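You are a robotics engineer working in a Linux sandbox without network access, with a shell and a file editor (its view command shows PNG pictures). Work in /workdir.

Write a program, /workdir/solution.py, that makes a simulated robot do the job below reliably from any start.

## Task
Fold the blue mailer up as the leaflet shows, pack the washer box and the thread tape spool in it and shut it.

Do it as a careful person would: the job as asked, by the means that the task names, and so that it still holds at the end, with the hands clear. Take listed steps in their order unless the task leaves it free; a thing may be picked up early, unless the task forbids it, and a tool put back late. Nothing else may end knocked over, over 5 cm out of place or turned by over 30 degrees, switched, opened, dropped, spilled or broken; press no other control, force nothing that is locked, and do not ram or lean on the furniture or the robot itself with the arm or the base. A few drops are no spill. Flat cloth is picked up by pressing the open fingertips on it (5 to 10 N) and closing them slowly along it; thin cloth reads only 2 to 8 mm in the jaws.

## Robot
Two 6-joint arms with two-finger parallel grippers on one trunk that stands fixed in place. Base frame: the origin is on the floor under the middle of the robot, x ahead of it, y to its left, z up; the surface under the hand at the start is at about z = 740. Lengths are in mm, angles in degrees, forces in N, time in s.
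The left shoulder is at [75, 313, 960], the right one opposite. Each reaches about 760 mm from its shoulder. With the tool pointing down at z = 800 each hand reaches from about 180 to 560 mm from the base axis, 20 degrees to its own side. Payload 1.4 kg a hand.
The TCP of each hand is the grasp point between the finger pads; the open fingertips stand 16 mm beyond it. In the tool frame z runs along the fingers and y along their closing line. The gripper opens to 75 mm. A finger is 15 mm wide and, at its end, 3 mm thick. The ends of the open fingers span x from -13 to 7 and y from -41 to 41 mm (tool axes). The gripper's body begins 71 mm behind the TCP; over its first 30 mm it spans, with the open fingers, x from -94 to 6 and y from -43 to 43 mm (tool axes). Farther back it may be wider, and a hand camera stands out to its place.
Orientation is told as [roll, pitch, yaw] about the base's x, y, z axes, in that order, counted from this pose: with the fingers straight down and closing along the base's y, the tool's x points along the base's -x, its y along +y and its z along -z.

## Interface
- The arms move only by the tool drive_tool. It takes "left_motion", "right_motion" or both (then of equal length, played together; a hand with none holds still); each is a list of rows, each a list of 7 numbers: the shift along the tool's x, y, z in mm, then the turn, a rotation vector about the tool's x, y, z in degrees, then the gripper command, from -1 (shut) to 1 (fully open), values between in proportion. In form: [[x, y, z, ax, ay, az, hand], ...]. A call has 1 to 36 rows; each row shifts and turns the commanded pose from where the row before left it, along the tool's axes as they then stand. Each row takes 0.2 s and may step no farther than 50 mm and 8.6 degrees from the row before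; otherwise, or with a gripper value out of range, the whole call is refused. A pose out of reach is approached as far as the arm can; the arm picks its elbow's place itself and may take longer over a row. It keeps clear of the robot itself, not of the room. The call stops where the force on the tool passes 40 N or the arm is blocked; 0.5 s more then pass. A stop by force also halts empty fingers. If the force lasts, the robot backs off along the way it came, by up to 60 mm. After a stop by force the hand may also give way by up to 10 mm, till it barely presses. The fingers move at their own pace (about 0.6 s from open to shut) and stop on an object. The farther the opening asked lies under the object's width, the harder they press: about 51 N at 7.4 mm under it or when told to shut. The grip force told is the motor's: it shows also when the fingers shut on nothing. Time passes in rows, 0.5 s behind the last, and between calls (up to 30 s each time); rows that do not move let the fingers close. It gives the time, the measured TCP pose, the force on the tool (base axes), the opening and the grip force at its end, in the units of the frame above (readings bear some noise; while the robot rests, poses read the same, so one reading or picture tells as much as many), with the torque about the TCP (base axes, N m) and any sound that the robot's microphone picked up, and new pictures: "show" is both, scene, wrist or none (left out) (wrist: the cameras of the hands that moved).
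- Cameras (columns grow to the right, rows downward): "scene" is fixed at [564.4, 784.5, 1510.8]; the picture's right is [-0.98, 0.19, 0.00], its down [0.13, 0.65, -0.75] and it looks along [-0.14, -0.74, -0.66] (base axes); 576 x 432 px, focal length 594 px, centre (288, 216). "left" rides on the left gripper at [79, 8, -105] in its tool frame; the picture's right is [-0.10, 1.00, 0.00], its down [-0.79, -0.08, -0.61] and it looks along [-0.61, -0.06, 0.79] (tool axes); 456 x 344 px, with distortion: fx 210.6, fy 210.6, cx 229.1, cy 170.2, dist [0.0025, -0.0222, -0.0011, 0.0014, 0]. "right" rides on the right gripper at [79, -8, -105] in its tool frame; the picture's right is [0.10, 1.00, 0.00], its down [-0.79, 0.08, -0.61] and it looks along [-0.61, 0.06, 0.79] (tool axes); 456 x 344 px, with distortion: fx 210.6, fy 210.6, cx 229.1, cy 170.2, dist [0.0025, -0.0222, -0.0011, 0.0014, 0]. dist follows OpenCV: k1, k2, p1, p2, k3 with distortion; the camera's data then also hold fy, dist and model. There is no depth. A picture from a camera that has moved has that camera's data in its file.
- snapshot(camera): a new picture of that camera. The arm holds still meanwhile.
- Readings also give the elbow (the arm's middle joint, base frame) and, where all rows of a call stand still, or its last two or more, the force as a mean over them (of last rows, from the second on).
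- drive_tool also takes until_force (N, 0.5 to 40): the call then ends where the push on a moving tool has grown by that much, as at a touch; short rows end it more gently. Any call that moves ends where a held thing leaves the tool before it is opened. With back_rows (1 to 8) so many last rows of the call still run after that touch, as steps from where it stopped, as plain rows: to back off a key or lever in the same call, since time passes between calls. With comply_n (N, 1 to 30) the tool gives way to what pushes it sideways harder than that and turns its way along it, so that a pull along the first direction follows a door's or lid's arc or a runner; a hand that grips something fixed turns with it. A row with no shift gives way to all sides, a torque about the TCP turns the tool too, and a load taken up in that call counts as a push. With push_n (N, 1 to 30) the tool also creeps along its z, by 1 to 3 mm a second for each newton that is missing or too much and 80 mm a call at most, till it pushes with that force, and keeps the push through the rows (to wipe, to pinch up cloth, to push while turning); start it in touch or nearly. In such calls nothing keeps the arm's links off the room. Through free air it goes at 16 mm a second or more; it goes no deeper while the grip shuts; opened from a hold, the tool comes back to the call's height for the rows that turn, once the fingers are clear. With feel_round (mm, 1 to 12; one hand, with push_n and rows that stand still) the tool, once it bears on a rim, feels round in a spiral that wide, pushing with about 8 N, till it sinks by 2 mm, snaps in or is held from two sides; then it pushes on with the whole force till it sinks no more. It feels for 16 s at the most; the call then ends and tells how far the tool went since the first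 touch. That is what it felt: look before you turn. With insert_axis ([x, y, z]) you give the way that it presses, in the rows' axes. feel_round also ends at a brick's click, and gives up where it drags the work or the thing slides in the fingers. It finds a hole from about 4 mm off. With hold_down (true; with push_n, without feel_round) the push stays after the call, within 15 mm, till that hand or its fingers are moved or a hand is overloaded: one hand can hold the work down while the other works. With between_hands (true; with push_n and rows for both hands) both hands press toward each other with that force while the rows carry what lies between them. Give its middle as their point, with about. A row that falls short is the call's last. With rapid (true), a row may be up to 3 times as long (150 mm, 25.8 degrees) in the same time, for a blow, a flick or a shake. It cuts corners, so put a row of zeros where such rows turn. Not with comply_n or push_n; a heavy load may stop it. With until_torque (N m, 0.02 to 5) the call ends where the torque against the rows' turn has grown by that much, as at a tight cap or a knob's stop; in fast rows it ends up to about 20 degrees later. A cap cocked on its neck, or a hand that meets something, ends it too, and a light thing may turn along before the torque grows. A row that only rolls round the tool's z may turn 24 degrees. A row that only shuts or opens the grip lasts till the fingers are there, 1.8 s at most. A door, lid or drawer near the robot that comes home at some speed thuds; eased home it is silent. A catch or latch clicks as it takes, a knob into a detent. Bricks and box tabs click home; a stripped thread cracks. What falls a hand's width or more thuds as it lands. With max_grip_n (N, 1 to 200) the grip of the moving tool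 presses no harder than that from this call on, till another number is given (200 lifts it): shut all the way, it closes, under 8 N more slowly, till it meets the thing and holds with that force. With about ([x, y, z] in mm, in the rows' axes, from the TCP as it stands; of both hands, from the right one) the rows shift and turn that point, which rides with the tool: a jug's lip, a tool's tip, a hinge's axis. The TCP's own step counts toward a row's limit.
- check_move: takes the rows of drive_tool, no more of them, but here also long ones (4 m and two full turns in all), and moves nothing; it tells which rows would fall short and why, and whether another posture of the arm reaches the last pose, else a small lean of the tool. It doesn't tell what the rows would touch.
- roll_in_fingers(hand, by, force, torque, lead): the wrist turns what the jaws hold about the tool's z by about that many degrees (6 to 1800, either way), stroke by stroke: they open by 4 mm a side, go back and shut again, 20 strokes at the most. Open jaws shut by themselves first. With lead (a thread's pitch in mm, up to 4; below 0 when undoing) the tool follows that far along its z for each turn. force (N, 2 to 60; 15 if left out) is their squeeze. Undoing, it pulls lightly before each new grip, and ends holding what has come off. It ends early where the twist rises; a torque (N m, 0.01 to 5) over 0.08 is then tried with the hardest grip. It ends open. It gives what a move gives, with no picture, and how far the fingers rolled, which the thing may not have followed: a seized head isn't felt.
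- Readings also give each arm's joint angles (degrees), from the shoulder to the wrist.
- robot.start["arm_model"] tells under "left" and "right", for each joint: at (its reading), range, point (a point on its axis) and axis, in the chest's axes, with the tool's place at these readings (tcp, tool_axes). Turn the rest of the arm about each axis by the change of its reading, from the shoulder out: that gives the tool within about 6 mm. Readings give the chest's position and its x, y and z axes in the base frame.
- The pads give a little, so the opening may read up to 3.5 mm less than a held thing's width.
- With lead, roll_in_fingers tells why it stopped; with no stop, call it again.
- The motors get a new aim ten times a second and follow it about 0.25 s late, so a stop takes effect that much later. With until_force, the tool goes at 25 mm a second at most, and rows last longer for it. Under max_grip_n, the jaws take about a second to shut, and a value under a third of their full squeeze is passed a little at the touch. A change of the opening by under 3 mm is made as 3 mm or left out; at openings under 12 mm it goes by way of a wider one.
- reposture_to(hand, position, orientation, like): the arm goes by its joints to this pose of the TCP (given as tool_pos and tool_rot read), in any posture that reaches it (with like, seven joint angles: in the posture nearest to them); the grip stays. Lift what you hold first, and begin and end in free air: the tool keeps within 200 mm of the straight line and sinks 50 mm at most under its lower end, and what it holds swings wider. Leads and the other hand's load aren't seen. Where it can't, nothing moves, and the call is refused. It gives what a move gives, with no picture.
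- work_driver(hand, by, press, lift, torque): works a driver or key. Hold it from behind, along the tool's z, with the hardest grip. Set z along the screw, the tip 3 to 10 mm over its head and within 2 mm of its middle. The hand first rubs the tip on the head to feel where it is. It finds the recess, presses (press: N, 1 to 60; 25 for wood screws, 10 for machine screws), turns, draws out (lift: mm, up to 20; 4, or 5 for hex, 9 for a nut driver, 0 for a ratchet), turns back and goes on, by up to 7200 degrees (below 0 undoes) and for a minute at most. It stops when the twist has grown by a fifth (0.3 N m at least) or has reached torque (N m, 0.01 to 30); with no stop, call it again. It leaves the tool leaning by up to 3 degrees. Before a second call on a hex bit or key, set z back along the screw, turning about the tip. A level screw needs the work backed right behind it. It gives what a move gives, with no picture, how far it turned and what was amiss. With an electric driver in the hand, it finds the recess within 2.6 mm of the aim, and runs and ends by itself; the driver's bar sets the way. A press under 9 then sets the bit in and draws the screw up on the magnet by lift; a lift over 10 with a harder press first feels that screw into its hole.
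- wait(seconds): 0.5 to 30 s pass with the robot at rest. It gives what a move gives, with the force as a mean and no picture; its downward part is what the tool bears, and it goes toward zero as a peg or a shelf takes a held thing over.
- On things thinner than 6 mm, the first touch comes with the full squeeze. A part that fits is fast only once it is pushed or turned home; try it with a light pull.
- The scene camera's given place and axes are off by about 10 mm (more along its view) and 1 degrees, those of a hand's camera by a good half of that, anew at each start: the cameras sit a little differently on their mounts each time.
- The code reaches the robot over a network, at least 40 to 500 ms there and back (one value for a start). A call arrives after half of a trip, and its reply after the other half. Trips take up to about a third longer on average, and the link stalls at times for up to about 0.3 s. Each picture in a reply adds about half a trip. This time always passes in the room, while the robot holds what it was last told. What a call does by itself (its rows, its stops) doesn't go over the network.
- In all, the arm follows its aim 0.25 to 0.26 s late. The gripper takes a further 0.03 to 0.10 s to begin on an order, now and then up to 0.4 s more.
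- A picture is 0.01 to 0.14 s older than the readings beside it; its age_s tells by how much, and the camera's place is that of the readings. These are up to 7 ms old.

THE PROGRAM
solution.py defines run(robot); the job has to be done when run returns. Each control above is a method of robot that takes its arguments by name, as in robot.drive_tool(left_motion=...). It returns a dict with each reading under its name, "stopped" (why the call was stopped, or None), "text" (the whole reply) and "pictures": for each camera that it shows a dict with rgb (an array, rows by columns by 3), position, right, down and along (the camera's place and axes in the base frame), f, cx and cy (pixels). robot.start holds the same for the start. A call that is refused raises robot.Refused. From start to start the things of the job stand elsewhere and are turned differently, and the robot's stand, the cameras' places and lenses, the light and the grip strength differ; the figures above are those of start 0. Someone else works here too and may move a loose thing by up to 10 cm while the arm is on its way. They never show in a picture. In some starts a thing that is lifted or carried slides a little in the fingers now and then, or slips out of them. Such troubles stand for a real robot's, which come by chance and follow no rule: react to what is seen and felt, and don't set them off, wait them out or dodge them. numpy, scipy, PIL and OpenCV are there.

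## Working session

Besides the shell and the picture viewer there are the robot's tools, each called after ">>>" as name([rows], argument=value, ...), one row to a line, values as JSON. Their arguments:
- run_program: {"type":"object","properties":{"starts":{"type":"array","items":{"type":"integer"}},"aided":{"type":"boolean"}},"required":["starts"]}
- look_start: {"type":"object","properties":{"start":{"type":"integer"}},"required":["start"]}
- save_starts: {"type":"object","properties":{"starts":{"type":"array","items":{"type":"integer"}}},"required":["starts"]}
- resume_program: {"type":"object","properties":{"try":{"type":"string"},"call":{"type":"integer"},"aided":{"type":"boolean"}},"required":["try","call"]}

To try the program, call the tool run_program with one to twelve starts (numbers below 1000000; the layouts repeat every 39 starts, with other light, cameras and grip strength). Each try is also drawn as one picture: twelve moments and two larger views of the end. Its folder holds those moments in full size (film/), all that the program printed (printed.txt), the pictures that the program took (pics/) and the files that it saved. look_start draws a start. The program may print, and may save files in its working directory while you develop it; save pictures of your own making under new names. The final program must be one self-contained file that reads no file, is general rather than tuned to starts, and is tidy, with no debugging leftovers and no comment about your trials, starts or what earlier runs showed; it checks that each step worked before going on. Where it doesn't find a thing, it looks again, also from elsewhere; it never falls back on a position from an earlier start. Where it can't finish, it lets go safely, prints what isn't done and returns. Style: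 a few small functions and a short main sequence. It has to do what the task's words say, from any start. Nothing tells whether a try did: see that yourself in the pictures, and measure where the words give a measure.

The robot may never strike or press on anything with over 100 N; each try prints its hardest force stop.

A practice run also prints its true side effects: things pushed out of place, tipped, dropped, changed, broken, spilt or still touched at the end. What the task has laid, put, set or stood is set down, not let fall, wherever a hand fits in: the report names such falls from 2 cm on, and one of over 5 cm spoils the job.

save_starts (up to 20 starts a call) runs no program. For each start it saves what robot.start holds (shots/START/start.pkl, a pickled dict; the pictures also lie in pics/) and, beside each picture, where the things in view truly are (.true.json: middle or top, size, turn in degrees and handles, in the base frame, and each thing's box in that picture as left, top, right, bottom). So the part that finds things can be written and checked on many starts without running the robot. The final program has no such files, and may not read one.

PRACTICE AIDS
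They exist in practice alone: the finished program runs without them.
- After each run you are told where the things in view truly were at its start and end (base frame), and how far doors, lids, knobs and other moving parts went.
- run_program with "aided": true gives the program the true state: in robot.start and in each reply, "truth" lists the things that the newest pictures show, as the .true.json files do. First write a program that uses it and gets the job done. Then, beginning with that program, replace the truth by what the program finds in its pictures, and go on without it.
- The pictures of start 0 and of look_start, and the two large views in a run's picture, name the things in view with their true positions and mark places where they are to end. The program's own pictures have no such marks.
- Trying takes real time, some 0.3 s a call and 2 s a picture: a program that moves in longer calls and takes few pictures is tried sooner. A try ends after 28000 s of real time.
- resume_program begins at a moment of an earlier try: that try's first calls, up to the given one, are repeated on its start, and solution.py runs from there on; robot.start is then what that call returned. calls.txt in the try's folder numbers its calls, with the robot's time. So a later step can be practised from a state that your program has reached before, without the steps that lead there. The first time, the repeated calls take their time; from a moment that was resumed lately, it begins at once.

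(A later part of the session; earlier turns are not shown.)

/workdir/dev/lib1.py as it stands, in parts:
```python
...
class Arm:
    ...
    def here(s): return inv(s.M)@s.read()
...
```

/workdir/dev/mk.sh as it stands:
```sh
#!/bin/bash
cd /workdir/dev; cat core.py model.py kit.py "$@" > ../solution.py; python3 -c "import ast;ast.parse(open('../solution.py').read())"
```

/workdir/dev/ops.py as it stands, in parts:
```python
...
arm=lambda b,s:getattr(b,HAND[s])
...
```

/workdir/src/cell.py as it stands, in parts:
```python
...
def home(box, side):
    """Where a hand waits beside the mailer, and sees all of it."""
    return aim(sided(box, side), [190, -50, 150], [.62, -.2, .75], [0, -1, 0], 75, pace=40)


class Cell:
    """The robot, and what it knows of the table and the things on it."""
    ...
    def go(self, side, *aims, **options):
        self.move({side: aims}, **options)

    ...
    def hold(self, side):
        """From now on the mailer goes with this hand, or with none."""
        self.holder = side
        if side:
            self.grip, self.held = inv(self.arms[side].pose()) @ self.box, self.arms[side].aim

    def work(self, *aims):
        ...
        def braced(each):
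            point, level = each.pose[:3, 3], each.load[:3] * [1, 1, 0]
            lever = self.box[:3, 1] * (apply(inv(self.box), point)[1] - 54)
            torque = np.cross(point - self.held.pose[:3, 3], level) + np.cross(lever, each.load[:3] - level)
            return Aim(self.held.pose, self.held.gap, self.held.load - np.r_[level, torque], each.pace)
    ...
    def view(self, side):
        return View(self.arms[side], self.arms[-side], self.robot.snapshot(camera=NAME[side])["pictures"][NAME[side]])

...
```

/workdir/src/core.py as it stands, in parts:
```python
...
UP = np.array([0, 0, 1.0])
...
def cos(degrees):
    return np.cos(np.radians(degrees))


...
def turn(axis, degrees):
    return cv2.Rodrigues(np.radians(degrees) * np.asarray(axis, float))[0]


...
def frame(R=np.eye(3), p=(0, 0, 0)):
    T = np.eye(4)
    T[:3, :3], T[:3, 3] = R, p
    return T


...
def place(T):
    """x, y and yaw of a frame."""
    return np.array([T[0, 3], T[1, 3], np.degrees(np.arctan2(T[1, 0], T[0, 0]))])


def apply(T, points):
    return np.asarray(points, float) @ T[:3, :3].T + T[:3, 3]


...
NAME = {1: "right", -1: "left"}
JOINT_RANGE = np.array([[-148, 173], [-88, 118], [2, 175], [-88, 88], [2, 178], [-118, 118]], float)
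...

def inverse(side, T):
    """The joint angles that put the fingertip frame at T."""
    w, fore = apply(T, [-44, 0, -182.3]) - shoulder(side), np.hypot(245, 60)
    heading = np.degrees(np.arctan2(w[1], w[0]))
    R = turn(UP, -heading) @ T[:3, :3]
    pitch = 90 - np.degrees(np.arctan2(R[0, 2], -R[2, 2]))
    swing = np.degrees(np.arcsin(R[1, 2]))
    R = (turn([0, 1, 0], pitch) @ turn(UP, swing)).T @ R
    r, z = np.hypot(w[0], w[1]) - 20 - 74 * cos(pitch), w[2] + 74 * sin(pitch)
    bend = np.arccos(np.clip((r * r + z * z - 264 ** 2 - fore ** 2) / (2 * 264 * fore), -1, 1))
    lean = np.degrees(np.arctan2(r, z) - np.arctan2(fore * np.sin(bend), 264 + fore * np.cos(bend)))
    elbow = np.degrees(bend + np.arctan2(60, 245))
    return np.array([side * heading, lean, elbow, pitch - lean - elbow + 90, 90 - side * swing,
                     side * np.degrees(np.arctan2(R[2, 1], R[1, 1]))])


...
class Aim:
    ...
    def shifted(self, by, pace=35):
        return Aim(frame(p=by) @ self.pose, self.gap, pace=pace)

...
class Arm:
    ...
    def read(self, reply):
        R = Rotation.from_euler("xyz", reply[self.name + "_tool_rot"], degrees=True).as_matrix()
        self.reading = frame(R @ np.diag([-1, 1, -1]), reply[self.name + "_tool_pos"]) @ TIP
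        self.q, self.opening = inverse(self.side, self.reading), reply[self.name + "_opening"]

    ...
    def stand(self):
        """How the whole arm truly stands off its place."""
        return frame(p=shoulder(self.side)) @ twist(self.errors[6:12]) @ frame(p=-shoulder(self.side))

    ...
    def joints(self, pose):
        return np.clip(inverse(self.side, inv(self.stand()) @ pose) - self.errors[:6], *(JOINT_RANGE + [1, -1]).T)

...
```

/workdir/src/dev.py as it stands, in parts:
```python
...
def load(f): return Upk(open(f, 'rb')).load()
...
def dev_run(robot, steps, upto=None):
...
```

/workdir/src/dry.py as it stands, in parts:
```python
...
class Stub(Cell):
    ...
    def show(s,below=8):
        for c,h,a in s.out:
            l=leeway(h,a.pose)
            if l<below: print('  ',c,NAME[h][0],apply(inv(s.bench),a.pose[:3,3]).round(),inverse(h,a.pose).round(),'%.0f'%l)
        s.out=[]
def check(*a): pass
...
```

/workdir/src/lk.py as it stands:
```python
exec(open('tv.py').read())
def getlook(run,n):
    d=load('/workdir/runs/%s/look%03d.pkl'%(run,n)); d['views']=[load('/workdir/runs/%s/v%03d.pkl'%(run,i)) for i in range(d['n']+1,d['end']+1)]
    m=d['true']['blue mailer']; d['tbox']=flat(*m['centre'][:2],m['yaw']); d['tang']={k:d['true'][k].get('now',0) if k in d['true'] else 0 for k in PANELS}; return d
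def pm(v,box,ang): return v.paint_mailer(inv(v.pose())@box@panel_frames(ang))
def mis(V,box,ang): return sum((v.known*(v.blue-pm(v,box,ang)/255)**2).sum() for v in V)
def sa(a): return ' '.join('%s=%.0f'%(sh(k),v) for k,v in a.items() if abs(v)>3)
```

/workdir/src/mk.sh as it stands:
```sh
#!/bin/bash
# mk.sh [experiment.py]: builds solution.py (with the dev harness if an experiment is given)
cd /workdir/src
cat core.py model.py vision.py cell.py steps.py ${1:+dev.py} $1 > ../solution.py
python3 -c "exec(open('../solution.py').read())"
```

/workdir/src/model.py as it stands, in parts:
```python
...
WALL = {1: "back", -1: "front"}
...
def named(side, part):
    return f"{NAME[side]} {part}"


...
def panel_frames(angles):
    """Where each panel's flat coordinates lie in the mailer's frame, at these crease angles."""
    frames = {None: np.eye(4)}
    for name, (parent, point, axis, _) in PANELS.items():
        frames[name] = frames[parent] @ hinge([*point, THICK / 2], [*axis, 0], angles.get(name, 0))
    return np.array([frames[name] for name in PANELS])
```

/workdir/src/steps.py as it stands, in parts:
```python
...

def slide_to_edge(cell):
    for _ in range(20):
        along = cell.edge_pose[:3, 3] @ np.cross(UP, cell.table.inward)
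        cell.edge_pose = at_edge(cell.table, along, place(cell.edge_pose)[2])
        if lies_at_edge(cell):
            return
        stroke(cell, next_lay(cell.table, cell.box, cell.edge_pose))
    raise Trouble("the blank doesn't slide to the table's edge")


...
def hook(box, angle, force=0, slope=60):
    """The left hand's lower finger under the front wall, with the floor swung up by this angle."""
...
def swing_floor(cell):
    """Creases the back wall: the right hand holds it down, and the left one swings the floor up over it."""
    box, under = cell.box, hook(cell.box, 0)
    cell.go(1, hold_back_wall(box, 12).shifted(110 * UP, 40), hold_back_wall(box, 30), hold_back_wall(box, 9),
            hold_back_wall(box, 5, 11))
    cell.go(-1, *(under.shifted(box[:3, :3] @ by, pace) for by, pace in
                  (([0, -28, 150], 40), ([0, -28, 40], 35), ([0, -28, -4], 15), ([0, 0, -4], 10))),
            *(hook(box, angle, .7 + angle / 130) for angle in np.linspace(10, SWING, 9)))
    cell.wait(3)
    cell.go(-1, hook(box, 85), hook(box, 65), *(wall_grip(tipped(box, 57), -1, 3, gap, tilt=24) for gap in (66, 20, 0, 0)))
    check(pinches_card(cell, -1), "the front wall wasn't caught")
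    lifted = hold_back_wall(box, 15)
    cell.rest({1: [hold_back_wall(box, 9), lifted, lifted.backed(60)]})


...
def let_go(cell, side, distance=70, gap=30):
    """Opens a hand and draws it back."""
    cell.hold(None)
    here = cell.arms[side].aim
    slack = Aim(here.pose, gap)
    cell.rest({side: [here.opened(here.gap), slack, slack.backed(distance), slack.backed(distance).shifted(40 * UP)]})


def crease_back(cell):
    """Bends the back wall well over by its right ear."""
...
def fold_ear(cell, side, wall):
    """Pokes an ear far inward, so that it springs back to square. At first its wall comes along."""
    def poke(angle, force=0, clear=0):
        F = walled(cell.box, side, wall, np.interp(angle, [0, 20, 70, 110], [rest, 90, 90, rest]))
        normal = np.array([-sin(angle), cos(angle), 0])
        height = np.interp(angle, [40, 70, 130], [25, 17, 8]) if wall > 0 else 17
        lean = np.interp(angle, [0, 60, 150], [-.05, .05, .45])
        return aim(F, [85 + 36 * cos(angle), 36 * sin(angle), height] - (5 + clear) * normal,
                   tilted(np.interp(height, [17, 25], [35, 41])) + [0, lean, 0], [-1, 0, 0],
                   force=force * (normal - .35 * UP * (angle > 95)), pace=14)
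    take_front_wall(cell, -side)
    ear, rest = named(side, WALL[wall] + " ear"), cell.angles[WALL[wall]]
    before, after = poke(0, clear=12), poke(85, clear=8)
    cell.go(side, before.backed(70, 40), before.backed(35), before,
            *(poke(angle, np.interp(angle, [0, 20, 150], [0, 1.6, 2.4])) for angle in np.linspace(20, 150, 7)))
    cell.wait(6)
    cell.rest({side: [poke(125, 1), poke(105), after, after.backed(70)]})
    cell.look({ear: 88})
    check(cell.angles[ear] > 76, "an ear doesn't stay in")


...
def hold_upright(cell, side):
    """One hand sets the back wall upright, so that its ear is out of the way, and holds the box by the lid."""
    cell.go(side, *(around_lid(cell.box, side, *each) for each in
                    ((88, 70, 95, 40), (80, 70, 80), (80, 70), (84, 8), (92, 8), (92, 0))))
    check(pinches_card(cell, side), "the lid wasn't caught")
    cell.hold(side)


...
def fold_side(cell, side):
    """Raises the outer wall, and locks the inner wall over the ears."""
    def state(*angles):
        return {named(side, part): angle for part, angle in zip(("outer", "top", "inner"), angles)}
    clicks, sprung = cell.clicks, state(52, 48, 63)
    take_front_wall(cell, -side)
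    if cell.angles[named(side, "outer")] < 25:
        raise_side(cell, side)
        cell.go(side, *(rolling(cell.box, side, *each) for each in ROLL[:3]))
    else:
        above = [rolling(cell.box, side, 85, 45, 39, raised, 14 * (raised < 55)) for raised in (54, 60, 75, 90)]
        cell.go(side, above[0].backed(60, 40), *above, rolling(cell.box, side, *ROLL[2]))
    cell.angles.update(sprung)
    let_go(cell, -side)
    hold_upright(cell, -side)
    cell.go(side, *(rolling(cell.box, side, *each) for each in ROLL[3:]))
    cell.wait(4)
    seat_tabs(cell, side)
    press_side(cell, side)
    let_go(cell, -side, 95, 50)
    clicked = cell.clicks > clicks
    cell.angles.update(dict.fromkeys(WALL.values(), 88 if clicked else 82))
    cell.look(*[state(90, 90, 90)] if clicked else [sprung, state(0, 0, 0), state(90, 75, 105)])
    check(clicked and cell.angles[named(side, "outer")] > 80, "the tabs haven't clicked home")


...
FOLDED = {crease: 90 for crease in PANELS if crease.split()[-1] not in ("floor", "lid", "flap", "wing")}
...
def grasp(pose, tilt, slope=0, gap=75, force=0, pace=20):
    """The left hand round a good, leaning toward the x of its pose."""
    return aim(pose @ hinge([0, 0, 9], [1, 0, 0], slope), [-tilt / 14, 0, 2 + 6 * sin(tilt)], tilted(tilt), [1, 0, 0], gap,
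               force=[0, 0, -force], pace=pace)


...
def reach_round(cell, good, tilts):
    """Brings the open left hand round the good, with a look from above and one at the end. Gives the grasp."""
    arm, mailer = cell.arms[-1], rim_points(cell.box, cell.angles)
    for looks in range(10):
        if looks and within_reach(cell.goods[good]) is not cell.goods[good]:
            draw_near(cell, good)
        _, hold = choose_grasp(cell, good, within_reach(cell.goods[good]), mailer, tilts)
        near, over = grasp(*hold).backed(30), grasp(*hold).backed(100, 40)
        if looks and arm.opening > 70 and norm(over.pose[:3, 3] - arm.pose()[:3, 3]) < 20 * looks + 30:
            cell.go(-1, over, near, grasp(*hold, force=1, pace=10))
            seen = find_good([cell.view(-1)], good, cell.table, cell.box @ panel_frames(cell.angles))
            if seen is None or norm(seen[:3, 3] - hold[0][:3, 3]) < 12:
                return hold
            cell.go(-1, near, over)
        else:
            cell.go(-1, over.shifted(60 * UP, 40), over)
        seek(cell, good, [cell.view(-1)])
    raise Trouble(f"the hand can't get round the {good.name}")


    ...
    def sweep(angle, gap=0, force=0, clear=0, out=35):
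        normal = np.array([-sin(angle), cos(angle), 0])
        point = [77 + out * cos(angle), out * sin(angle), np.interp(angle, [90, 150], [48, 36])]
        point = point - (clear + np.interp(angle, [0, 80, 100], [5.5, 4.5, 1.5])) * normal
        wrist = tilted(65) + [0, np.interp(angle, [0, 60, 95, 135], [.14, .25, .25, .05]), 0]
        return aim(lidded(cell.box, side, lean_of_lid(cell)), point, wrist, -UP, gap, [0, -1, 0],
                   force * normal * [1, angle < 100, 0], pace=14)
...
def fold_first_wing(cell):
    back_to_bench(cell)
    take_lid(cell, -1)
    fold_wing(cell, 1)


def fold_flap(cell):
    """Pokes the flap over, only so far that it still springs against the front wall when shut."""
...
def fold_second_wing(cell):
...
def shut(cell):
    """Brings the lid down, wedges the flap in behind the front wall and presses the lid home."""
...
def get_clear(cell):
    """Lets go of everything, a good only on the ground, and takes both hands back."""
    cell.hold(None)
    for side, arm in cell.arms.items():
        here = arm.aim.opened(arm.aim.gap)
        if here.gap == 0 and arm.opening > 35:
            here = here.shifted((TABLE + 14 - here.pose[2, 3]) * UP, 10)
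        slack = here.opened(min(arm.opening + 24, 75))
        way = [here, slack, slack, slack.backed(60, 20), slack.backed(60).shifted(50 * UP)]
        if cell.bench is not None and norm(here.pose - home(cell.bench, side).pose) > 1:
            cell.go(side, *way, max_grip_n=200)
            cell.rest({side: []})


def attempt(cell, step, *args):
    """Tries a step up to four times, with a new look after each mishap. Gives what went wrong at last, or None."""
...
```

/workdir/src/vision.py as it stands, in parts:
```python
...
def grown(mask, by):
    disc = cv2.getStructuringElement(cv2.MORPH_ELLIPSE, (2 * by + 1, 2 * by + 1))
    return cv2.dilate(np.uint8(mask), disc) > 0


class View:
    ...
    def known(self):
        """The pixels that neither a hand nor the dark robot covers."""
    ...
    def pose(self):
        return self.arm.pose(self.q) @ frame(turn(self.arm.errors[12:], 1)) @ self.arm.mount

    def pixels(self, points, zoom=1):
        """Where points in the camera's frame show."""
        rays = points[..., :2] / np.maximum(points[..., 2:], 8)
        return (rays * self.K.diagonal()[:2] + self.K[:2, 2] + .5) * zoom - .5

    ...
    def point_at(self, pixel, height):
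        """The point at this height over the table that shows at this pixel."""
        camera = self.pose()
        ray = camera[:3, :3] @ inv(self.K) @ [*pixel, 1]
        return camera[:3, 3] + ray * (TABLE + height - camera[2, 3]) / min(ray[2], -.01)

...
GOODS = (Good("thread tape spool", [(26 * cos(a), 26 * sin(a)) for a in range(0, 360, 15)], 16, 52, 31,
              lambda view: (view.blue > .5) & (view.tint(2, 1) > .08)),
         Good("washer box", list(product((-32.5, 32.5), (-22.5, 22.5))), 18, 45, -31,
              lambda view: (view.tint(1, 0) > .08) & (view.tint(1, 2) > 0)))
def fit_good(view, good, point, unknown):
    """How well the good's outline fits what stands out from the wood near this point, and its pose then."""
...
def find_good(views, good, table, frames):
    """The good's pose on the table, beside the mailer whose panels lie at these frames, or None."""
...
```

View /workdir/tmp/a.png

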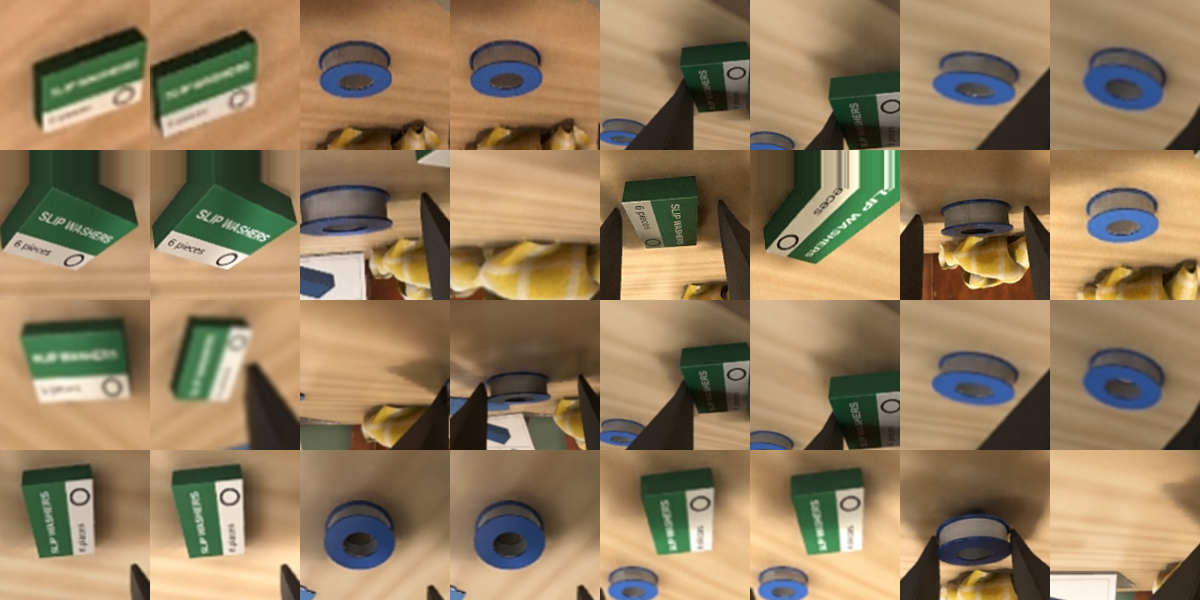

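```bash
cd /workdir/src; sed -i 's|seen = view.matte((warmth < np.percentile(warmth\[near\], 75) / 2) \& ~unknown)|seen = view.matte((warmth < np.percentile(warmth[near], 75) - .11) \& ~unknown)|' vision.py; grep -n "seen = view.matte" vision.py; cat > t15.py <<'E'
exec(open('lk.py').read())
from multiprocessing import Pool
def one(run):
    fs=sorted(glob.glob('/workdir/runs/%s/st_*'%run)); d=load(fs[0]); T=d['true']; cell=d['cell']; out=[]
    for g in GOODS:
        if g.name not in T: continue
        c=np.array(T[g.name]['centre']); r=[]
        for f in sorted(glob.glob('/workdir/runs/%s/v0[01]*.pkl'%run))[:7]:
            v=load(f); v.arm=cell.arms[v.arm.side]
            p=apply(inv(v.pose()),c); px=v.pixels(p)
            if p[2]>30 and 20<px[0]<436 and 20<px[1]<250 and v.known[int(px[1]),int(px[0])]:
                m=grown(pm(v,cell.box,{}),5); a,pose=fit_good(v,g,v.point_at(px,9)+[3,-4,0],m)
                r.append('%d:%.2f/%.0f'%(norm(p),a,norm(pose[:2,3]-c[:2]))+('' if g.round else '/%.0f'%((place(pose)[2]-T[g.name]['yaw']+90)%180-90)))
        out.append(g.name[:3]+' '+' '.join(r))
    return run+' '+' | '.join(out)
with Pool(2) as P:
    for r in P.imap(one,('057_start29','057_start18','057_start4','057_start8','057_start36','049_start22','049_start0')): print(r)
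E
OMP_NUM_THREADS=1 python3 t15.py
```

```text
307:    seen = view.matte((warmth < np.percentile(warmth[near], 75) - .11) & ~unknown)
057_start29 thr 494:0.90/16 496:0.89/16 504:0.88/11 512:0.89/12 231:0.92/17 | was 419:0.91/15/-1 521:0.65/0/-80 430:0.89/11/1 170:0.93/15/0
057_start18 thr 547:0.85/2 482:0.91/3 558:0.87/1 483:0.89/0 332:0.92/4 | was 745:0.76/5/8 580:0.82/7/14 395:0.91/1/0 232:0.96/4/0
057_start4 thr 513:0.88/11 538:0.89/9 529:0.86/8 546:0.89/6 298:0.88/9 | was 698:0.64/4/-63 428:0.94/8/-1 560:0.72/7/-63 431:0.91/5/1 176:0.98/7/0
057_start8 thr 620:0.83/12 488:0.89/13 473:0.91/9 486:0.90/11 497:0.90/8 231:0.90/12 | was 667:0.59/12/19 515:0.81/13/1 394:0.92/9/0 516:0.90/13/-1 410:0.85/6/1 166:0.95/12/0
057_start36 thr 543:0.88/8 583:0.81/5 441:0.90/8 597:0.89/11 451:0.88/9 225:0.83/17 | was 440:0.86/9/-0 569:0.80/5/1 350:0.93/7/-2
049_start22 thr 597:0.83/17 529:0.84/15 455:0.86/17 400:0.87/16 467:0.89/16 418:0.88/14 225:0.92/15 | was 444:0.64/15/41 503:0.81/16/2 339:0.86/15/5
049_start0 thr 540:0.81/10 447:0.90/9 556:0.88/10 447:0.90/9 225:0.95/9 | was 765:0.71/8/-29 455:0.80/8/1 603:0.71/12/-32 371:0.89/8/1
```

```bash
cd /workdir/src; python3 - <<'E'
s=open('steps.py').read()
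s=s.replace('''        if looks and arm.opening > 70 and norm(over.pose[:3, 3] - arm.pose()[:3, 3]) < 20 * looks + 30:
            cell.go(-1, over, near, grasp(*hold, force=1, pace=10))
            seen = find_good([cell.view(-1)], good, cell.table, cell.box @ panel_frames(cell.angles))
            if seen is None or norm(seen[:3, 3] - hold[0][:3, 3]) < 12:
                return hold
            cell.go(-1, near, over)
        else:
            cell.go(-1, over.shifted(60 * UP, 40), over)
''','''        far = not looks or arm.opening < 70 or norm(over.pose[:3, 3] - arm.pose()[:3, 3]) > 60
        if far:
            cell.go(-1, over.shifted(60 * UP, 40), over)
        if not far or looks > 3:
            cell.go(-1, over, near, grasp(*hold, force=1, pace=10))
            seen = find_good([cell.view(-1)], good, cell.table, cell.box @ panel_frames(cell.angles))
            if seen is None or norm(seen[:3, 3] - hold[0][:3, 3]) < 12:
                return hold
            cell.go(-1, near, over)
''')
s=s.replace("norm(here.pose - home(cell.bench, side).pose) > 1:","norm(here.pose - home(cell.bench, side).pose) > 20:")
s=s.replace('check(cell.angles[ear] > 76,','check(cell.angles[ear] > 65,')
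s+='''

STEPS = [("finding the things", survey),
         *((f"clearing the {good.name} out of the way", clear_way, good) for good in GOODS),
         ("sliding the blank to the edge", slide_to_edge),
         ("measuring the arms", measure_arms),
         ("raising the front and the back wall", swing_floor),
         ("creasing the front wall", crease_front),
         ("creasing the back wall", crease_back),
         *((f"folding in the {named(side, WALL[wall])} ear", fold_ear, side, wall) for side in (1, -1) for wall in (-1, 1)),
         *((f"locking the {named(side, 'side')}", fold_side, side) for side in (-1, 1)),
         *((f"packing the {good.name}", pack, good) for good in GOODS),
         ("folding the right wing", fold_first_wing),
         ("folding the flap", fold_flap),
         ("folding the left wing", fold_second_wing),
         ("shutting the lid", shut)]


def run(robot):
    cell = Cell(robot)
    for index, (name, *step) in enumerate(STEPS):
        if mishap := attempt(cell, *step):
            print(f"Gave up {name}: {mishap}. Not done: {', '.join(name for name, *_ in STEPS[index:])}.")
            return
    print("The mailer is folded, packed and shut.")
'''
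s=s.replace('''    box, under = cell.box, hook(cell.box, 0)
''','''    slide_to_edge(cell)
    box, under = cell.box, hook(cell.box, 0)
''')
open('steps.py','w').write(s)
E
cat > x1.py <<'E'
NAMES='survey clearS clearW slide measure swing front back earRF earRB earLF earLB sideL sideR packS packW wingR flap wingL shut'.split()
STEPS=[(n,*s[1:]) for n,s in zip(NAMES,STEPS)]+[('end',None)]
PEEK=('put','seat_tabs')
def run(robot): dev_run(robot,STEPS,'end')
E
cat > t9.py <<'E'
exec(open('dry.py').read())
E4={named(s,w+' ear'):88 for s in NAME for w in ('front','back')}
for y in (0,-76):
    print('=====',y)
    c=Stub(y,dict(front=82,back=42)); c.box=c.bench@frame(turn(UP,-10)); crease_back(c); c.show(7)
    for side in (1,-1):
      for wall in (1,-1):
        c=Stub(y,dict(front=86,back=74)); fold_ear(c,side,wall); c.show(7)
    for side in (-1,1):
        A=dict(front=86,back=74,**E4); c=Stub(y,A); fold_side(c,side); c.show(7)
        A.update({named(side,k):v for k,v in zip(('outer','top','inner'),(52,48,63))}); c=Stub(y,A); c.holder=-side; c.held=c.arms[-side].aim; fold_side(c,side); c.out=c.out[:6]; print('sprung'); sweep(c,A,near=12,tip=4,lee=7,skip=['outer'])
    c=Stub(y,dict(FOLDED)); fold_first_wing(c); fold_flap(c); fold_second_wing(c); c.angles['flap']=62
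    tighten_wedge=lambda c:0; shut(c); c.show(7)
E
python3 t9.py
```

```text
===== 0
   crease_back:232 r [112.  36.  34.] [ 10.  37. 115.  18.  62. 112.] 6
   crease_back:232 r [110.  26.  33.] [ 13.  30. 133. -10.  68. 114.] 4
   crease_back:232 r [109.  17.  29.] [ 16.  32. 147. -41.  76. 113.] 5
   crease_back:234 r [110.  24.  33.] [ 13.  30. 137. -17.  70. 113.] 5
   crease_back:234 r [112.  38.  34.] [  9.  40. 109.  26.  60. 112.] 6
   crease_back:234 r [112.  38.  34.] [  9.  40. 109.  26.  60. 112.] 6
sprung
   fold_side:369 l [-99.   0.  60.]  tip:Lt=1 fing:Lt=5
   fold_side:369 l [-83.   0.  61.]  tip:Lt=0 tip:Li=0 fing:Lt=0 fing:Li=0
   fold_side:369 l [-67.   0.  58.]  tip:Li=0 fing:Lt=1 fing:Li=0 tip:Lfe=2
   fold_side:369 l [-67.   0.  52.]  tip:Li=0 tip:Lfe=2 fing:Li=0
sprung
   fold_side:369 r [99.  0. 60.]  tip:Rt=1 fing:Rt=5
   fold_side:369 r [83.  0. 61.]  tip:Rt=0 tip:Ri=0 fing:Rt=0 fing:Ri=0
   fold_side:369 r [67.  0. 58.]  tip:Ri=0 fing:Rt=1 fing:Ri=0 tip:Rfe=2
   fold_side:369 r [67.  0. 52.]  tip:Ri=0 tip:Rfe=2 fing:Ri=0
===== -76
   crease_back:232 r [107.  10.  23.] [  7.  50. 163. -89.  80. 106.] -1
   fold_ear:279 l [-167.   95.   71.] [ 9. 87. 14. 98. 49. 91.] -10
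   fold_ear:279 l [-144.   86.   46.] [11. 83. 28. 86. 48. 94.] 2
   fold_ear:279 l [-56.  35.  15.] [ 27.  48. 103.   6.  65. 111.] 7
   fold_ear:279 l [-56. -32.  19.] [ 26.  60.  79.  56.  52. 111.] 7
sprung
   fold_side:369 l [-99.   0.  60.]  tip:Lt=1 fing:Lt=5
   fold_side:369 l [-83.   0.  61.]  tip:Lt=0 tip:Li=0 fing:Lt=0 fing:Li=0
   fold_side:369 l [-67.   0.  58.]  tip:Li=0 fing:Lt=1 fing:Li=0 tip:Lfe=2
   fold_side:369 l [-67.   0.  52.]  tip:Li=0 tip:Lfe=2 fing:Li=0
   raise_side:308 r [253.   0.  71.] [-36.  27. 137.   1.  28.  -2.] 3
   raise_side:308 r [223.   0.  42.] [-31.  32. 143. -20.  30.   9.] 6
   hold_upright:329 l [-62.  73. 112.] [ 17.  59.  81.  23.  21. 118.] -0
   hold_upright:329 l [-62.  66. 113.] [ 18.  57.  86.  16.  21. 118.] -0
   hold_upright:329 l [-62.  50. 113.] [ 18.  53.  96.   3.  23. 118.] 0
   hold_upright:329 l [-62.  50. 113.] [ 18.  53.  96.   3.  23. 118.] 0
   work:96 l [-62.  50. 113.] [ 18.  53.  96.   3.  23. 118.] 0
   work:96 l [-62.  50. 113.] [ 18.  53.  96.   3.  23. 118.] 0
   work:96 l [-62.  50. 113.] [ 18.  53.  96.   3.  23. 118.] 0
   work:96 l [-62.  50. 113.] [ 18.  53.  96.   3.  23. 118.] 0
   work:96 l [-62.  50. 113.] [ 18.  53.  96.   3.  23. 118.] 0
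   work:96 l [-62.  50. 113.] [ 18.  53.  96.   3.  23. 118.] 0
   work:96 l [-62.  50. 113.] [ 18.  53.  96.   3.  23. 118.] 0
   work:96 l [-62.  50. 113.] [ 18.  53.  96.   3.  23. 118.] 0
   work:96 l [-62.  50. 113.] [ 18.  53.  96.   3.  23. 118.] 0
   let_go:217 l [-62.  50. 113.] [ 18.  53.  96.   3.  23. 118.] 0
   let_go:217 l [-62.  50. 113.] [ 18.  53.  96.   3.  23. 118.] 0
sprung
   fold_side:369 r [151. -32.  81.] [-19.  24. 160. -50.  31.  35.] lee -6 
   fold_side:369 r [99.  0. 60.]  tip:Rt=1 fing:Rt=5
   fold_side:369 r [83.  0. 61.]  tip:Rt=0 tip:Ri=0 fing:Rt=0 fing:Ri=0
   fold_side:369 r [67.  0. 58.]  tip:Ri=0 fing:Rt=1 fing:Ri=0 tip:Rfe=2
   fold_side:369 r [67.  0. 52.]  tip:Ri=0 tip:Rfe=2 fing:Ri=0
   swing_lid:644 r [ -0. -31.  69.] [ 56.  23. 138. -19. 124. -44.] 7
```

```bash
cd /workdir/src; python3 - <<'E'
s=open('core.py').read()
s=s.replace('''def inverse(side, T):
    """The joint angles that put the fingertip frame at T."""''','''def inverse(side, T, stretch=1):
    """The joint angles that put the fingertip frame at T, or near it if the elbow's cosine would exceed stretch."""''')
s=s.replace("/ (2 * 264 * fore), -1, 1))","/ (2 * 264 * fore), -1, stretch))")
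s=s.replace('''        return np.clip(inverse(self.side, inv(self.stand()) @ pose) - self.errors[:6], *(JOINT_RANGE + [1, -1]).T)''','''        q = inverse(self.side, inv(self.stand()) @ pose, cos(10)) - self.errors[:6]
        return np.clip(q, *(JOINT_RANGE + [1, -1]).T)''')
open('core.py','w').write(s)
s=open('cell.py').read()
s=s.replace('''            lever = self.box[:3, 1] * (apply(inv(self.box), point)[1] - 54)
''','''            _, back, up = apply(inv(self.box), point)
            lever = self.box[:3, 1] * (back - 54) * (up > 80)
''')
open('cell.py','w').write(s)
s=open('steps.py').read()
s=s.replace('''    let_go(cell, -side)
    hold_upright(cell, -side)
''','''    if cell.angles[named(-side, "outer")] < 80:
        let_go(cell, -side)
        hold_upright(cell, -side)
''')
s=s.replace('''    cell.angles.update(dict.fromkeys(WALL.values(), 88 if clicked else 82))
''','''    cell.angles.update(dict.fromkeys(WALL.values(), 88 if cell.clicks else 82))
''')
open('steps.py','w').write(s)
E
python3 t9.py | grep -v "fold_side:369" | head -30; ./mk.sh x1.py
```

```text
===== 0
   crease_back:232 r [112.  36.  34.] [ 10.  37. 115.  18.  62. 112.] 6
   crease_back:232 r [110.  26.  33.] [ 13.  30. 133. -10.  68. 114.] 4
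   crease_back:232 r [109.  17.  29.] [ 16.  32. 147. -41.  76. 113.] 5
   crease_back:234 r [110.  24.  33.] [ 13.  30. 137. -17.  70. 113.] 5
   crease_back:234 r [112.  38.  34.] [  9.  40. 109.  26.  60. 112.] 6
   crease_back:234 r [112.  38.  34.] [  9.  40. 109.  26.  60. 112.] 6
sprung
sprung
===== -76
   crease_back:232 r [107.  10.  23.] [  7.  50. 163. -89.  80. 106.] -1
   fold_ear:279 l [-167.   95.   71.] [ 9. 87. 14. 98. 49. 91.] -10
   fold_ear:279 l [-144.   86.   46.] [11. 83. 28. 86. 48. 94.] 2
   fold_ear:279 l [-56.  35.  15.] [ 27.  48. 103.   6.  65. 111.] 7
   fold_ear:279 l [-56. -32.  19.] [ 26.  60.  79.  56.  52. 111.] 7
sprung
   raise_side:308 r [253.   0.  71.] [-36.  27. 137.   1.  28.  -2.] 3
   raise_side:308 r [223.   0.  42.] [-31.  32. 143. -20.  30.   9.] 6
   hold_upright:329 l [-62.  73. 112.] [ 17.  59.  81.  23.  21. 118.] -0
   hold_upright:329 l [-62.  66. 113.] [ 18.  57.  86.  16.  21. 118.] -0
   hold_upright:329 l [-62.  50. 113.] [ 18.  53.  96.   3.  23. 118.] 0
   hold_upright:329 l [-62.  50. 113.] [ 18.  53.  96.   3.  23. 118.] 0
   work:97 l [-62.  50. 113.] [ 18.  53.  96.   3.  23. 118.] 0
   work:97 l [-62.  50. 113.] [ 18.  53.  96.   3.  23. 118.] 0
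   work:97 l [-62.  50. 113.] [ 18.  53.  96.   3.  23. 118.] 0
   work:97 l [-62.  50. 113.] [ 18.  53.  96.   3.  23. 118.] 0
   work:97 l [-62.  50. 113.] [ 18.  53.  96.   3.  23. 118.] 0
   work:97 l [-62.  50. 113.] [ 18.  53.  96.   3.  23. 118.] 0
   work:97 l [-62.  50. 113.] [ 18.  53.  96.   3.  23. 118.] 0
   work:97 l [-62.  50. 113.] [ 18.  53.  96.   3.  23. 118.] 0
```

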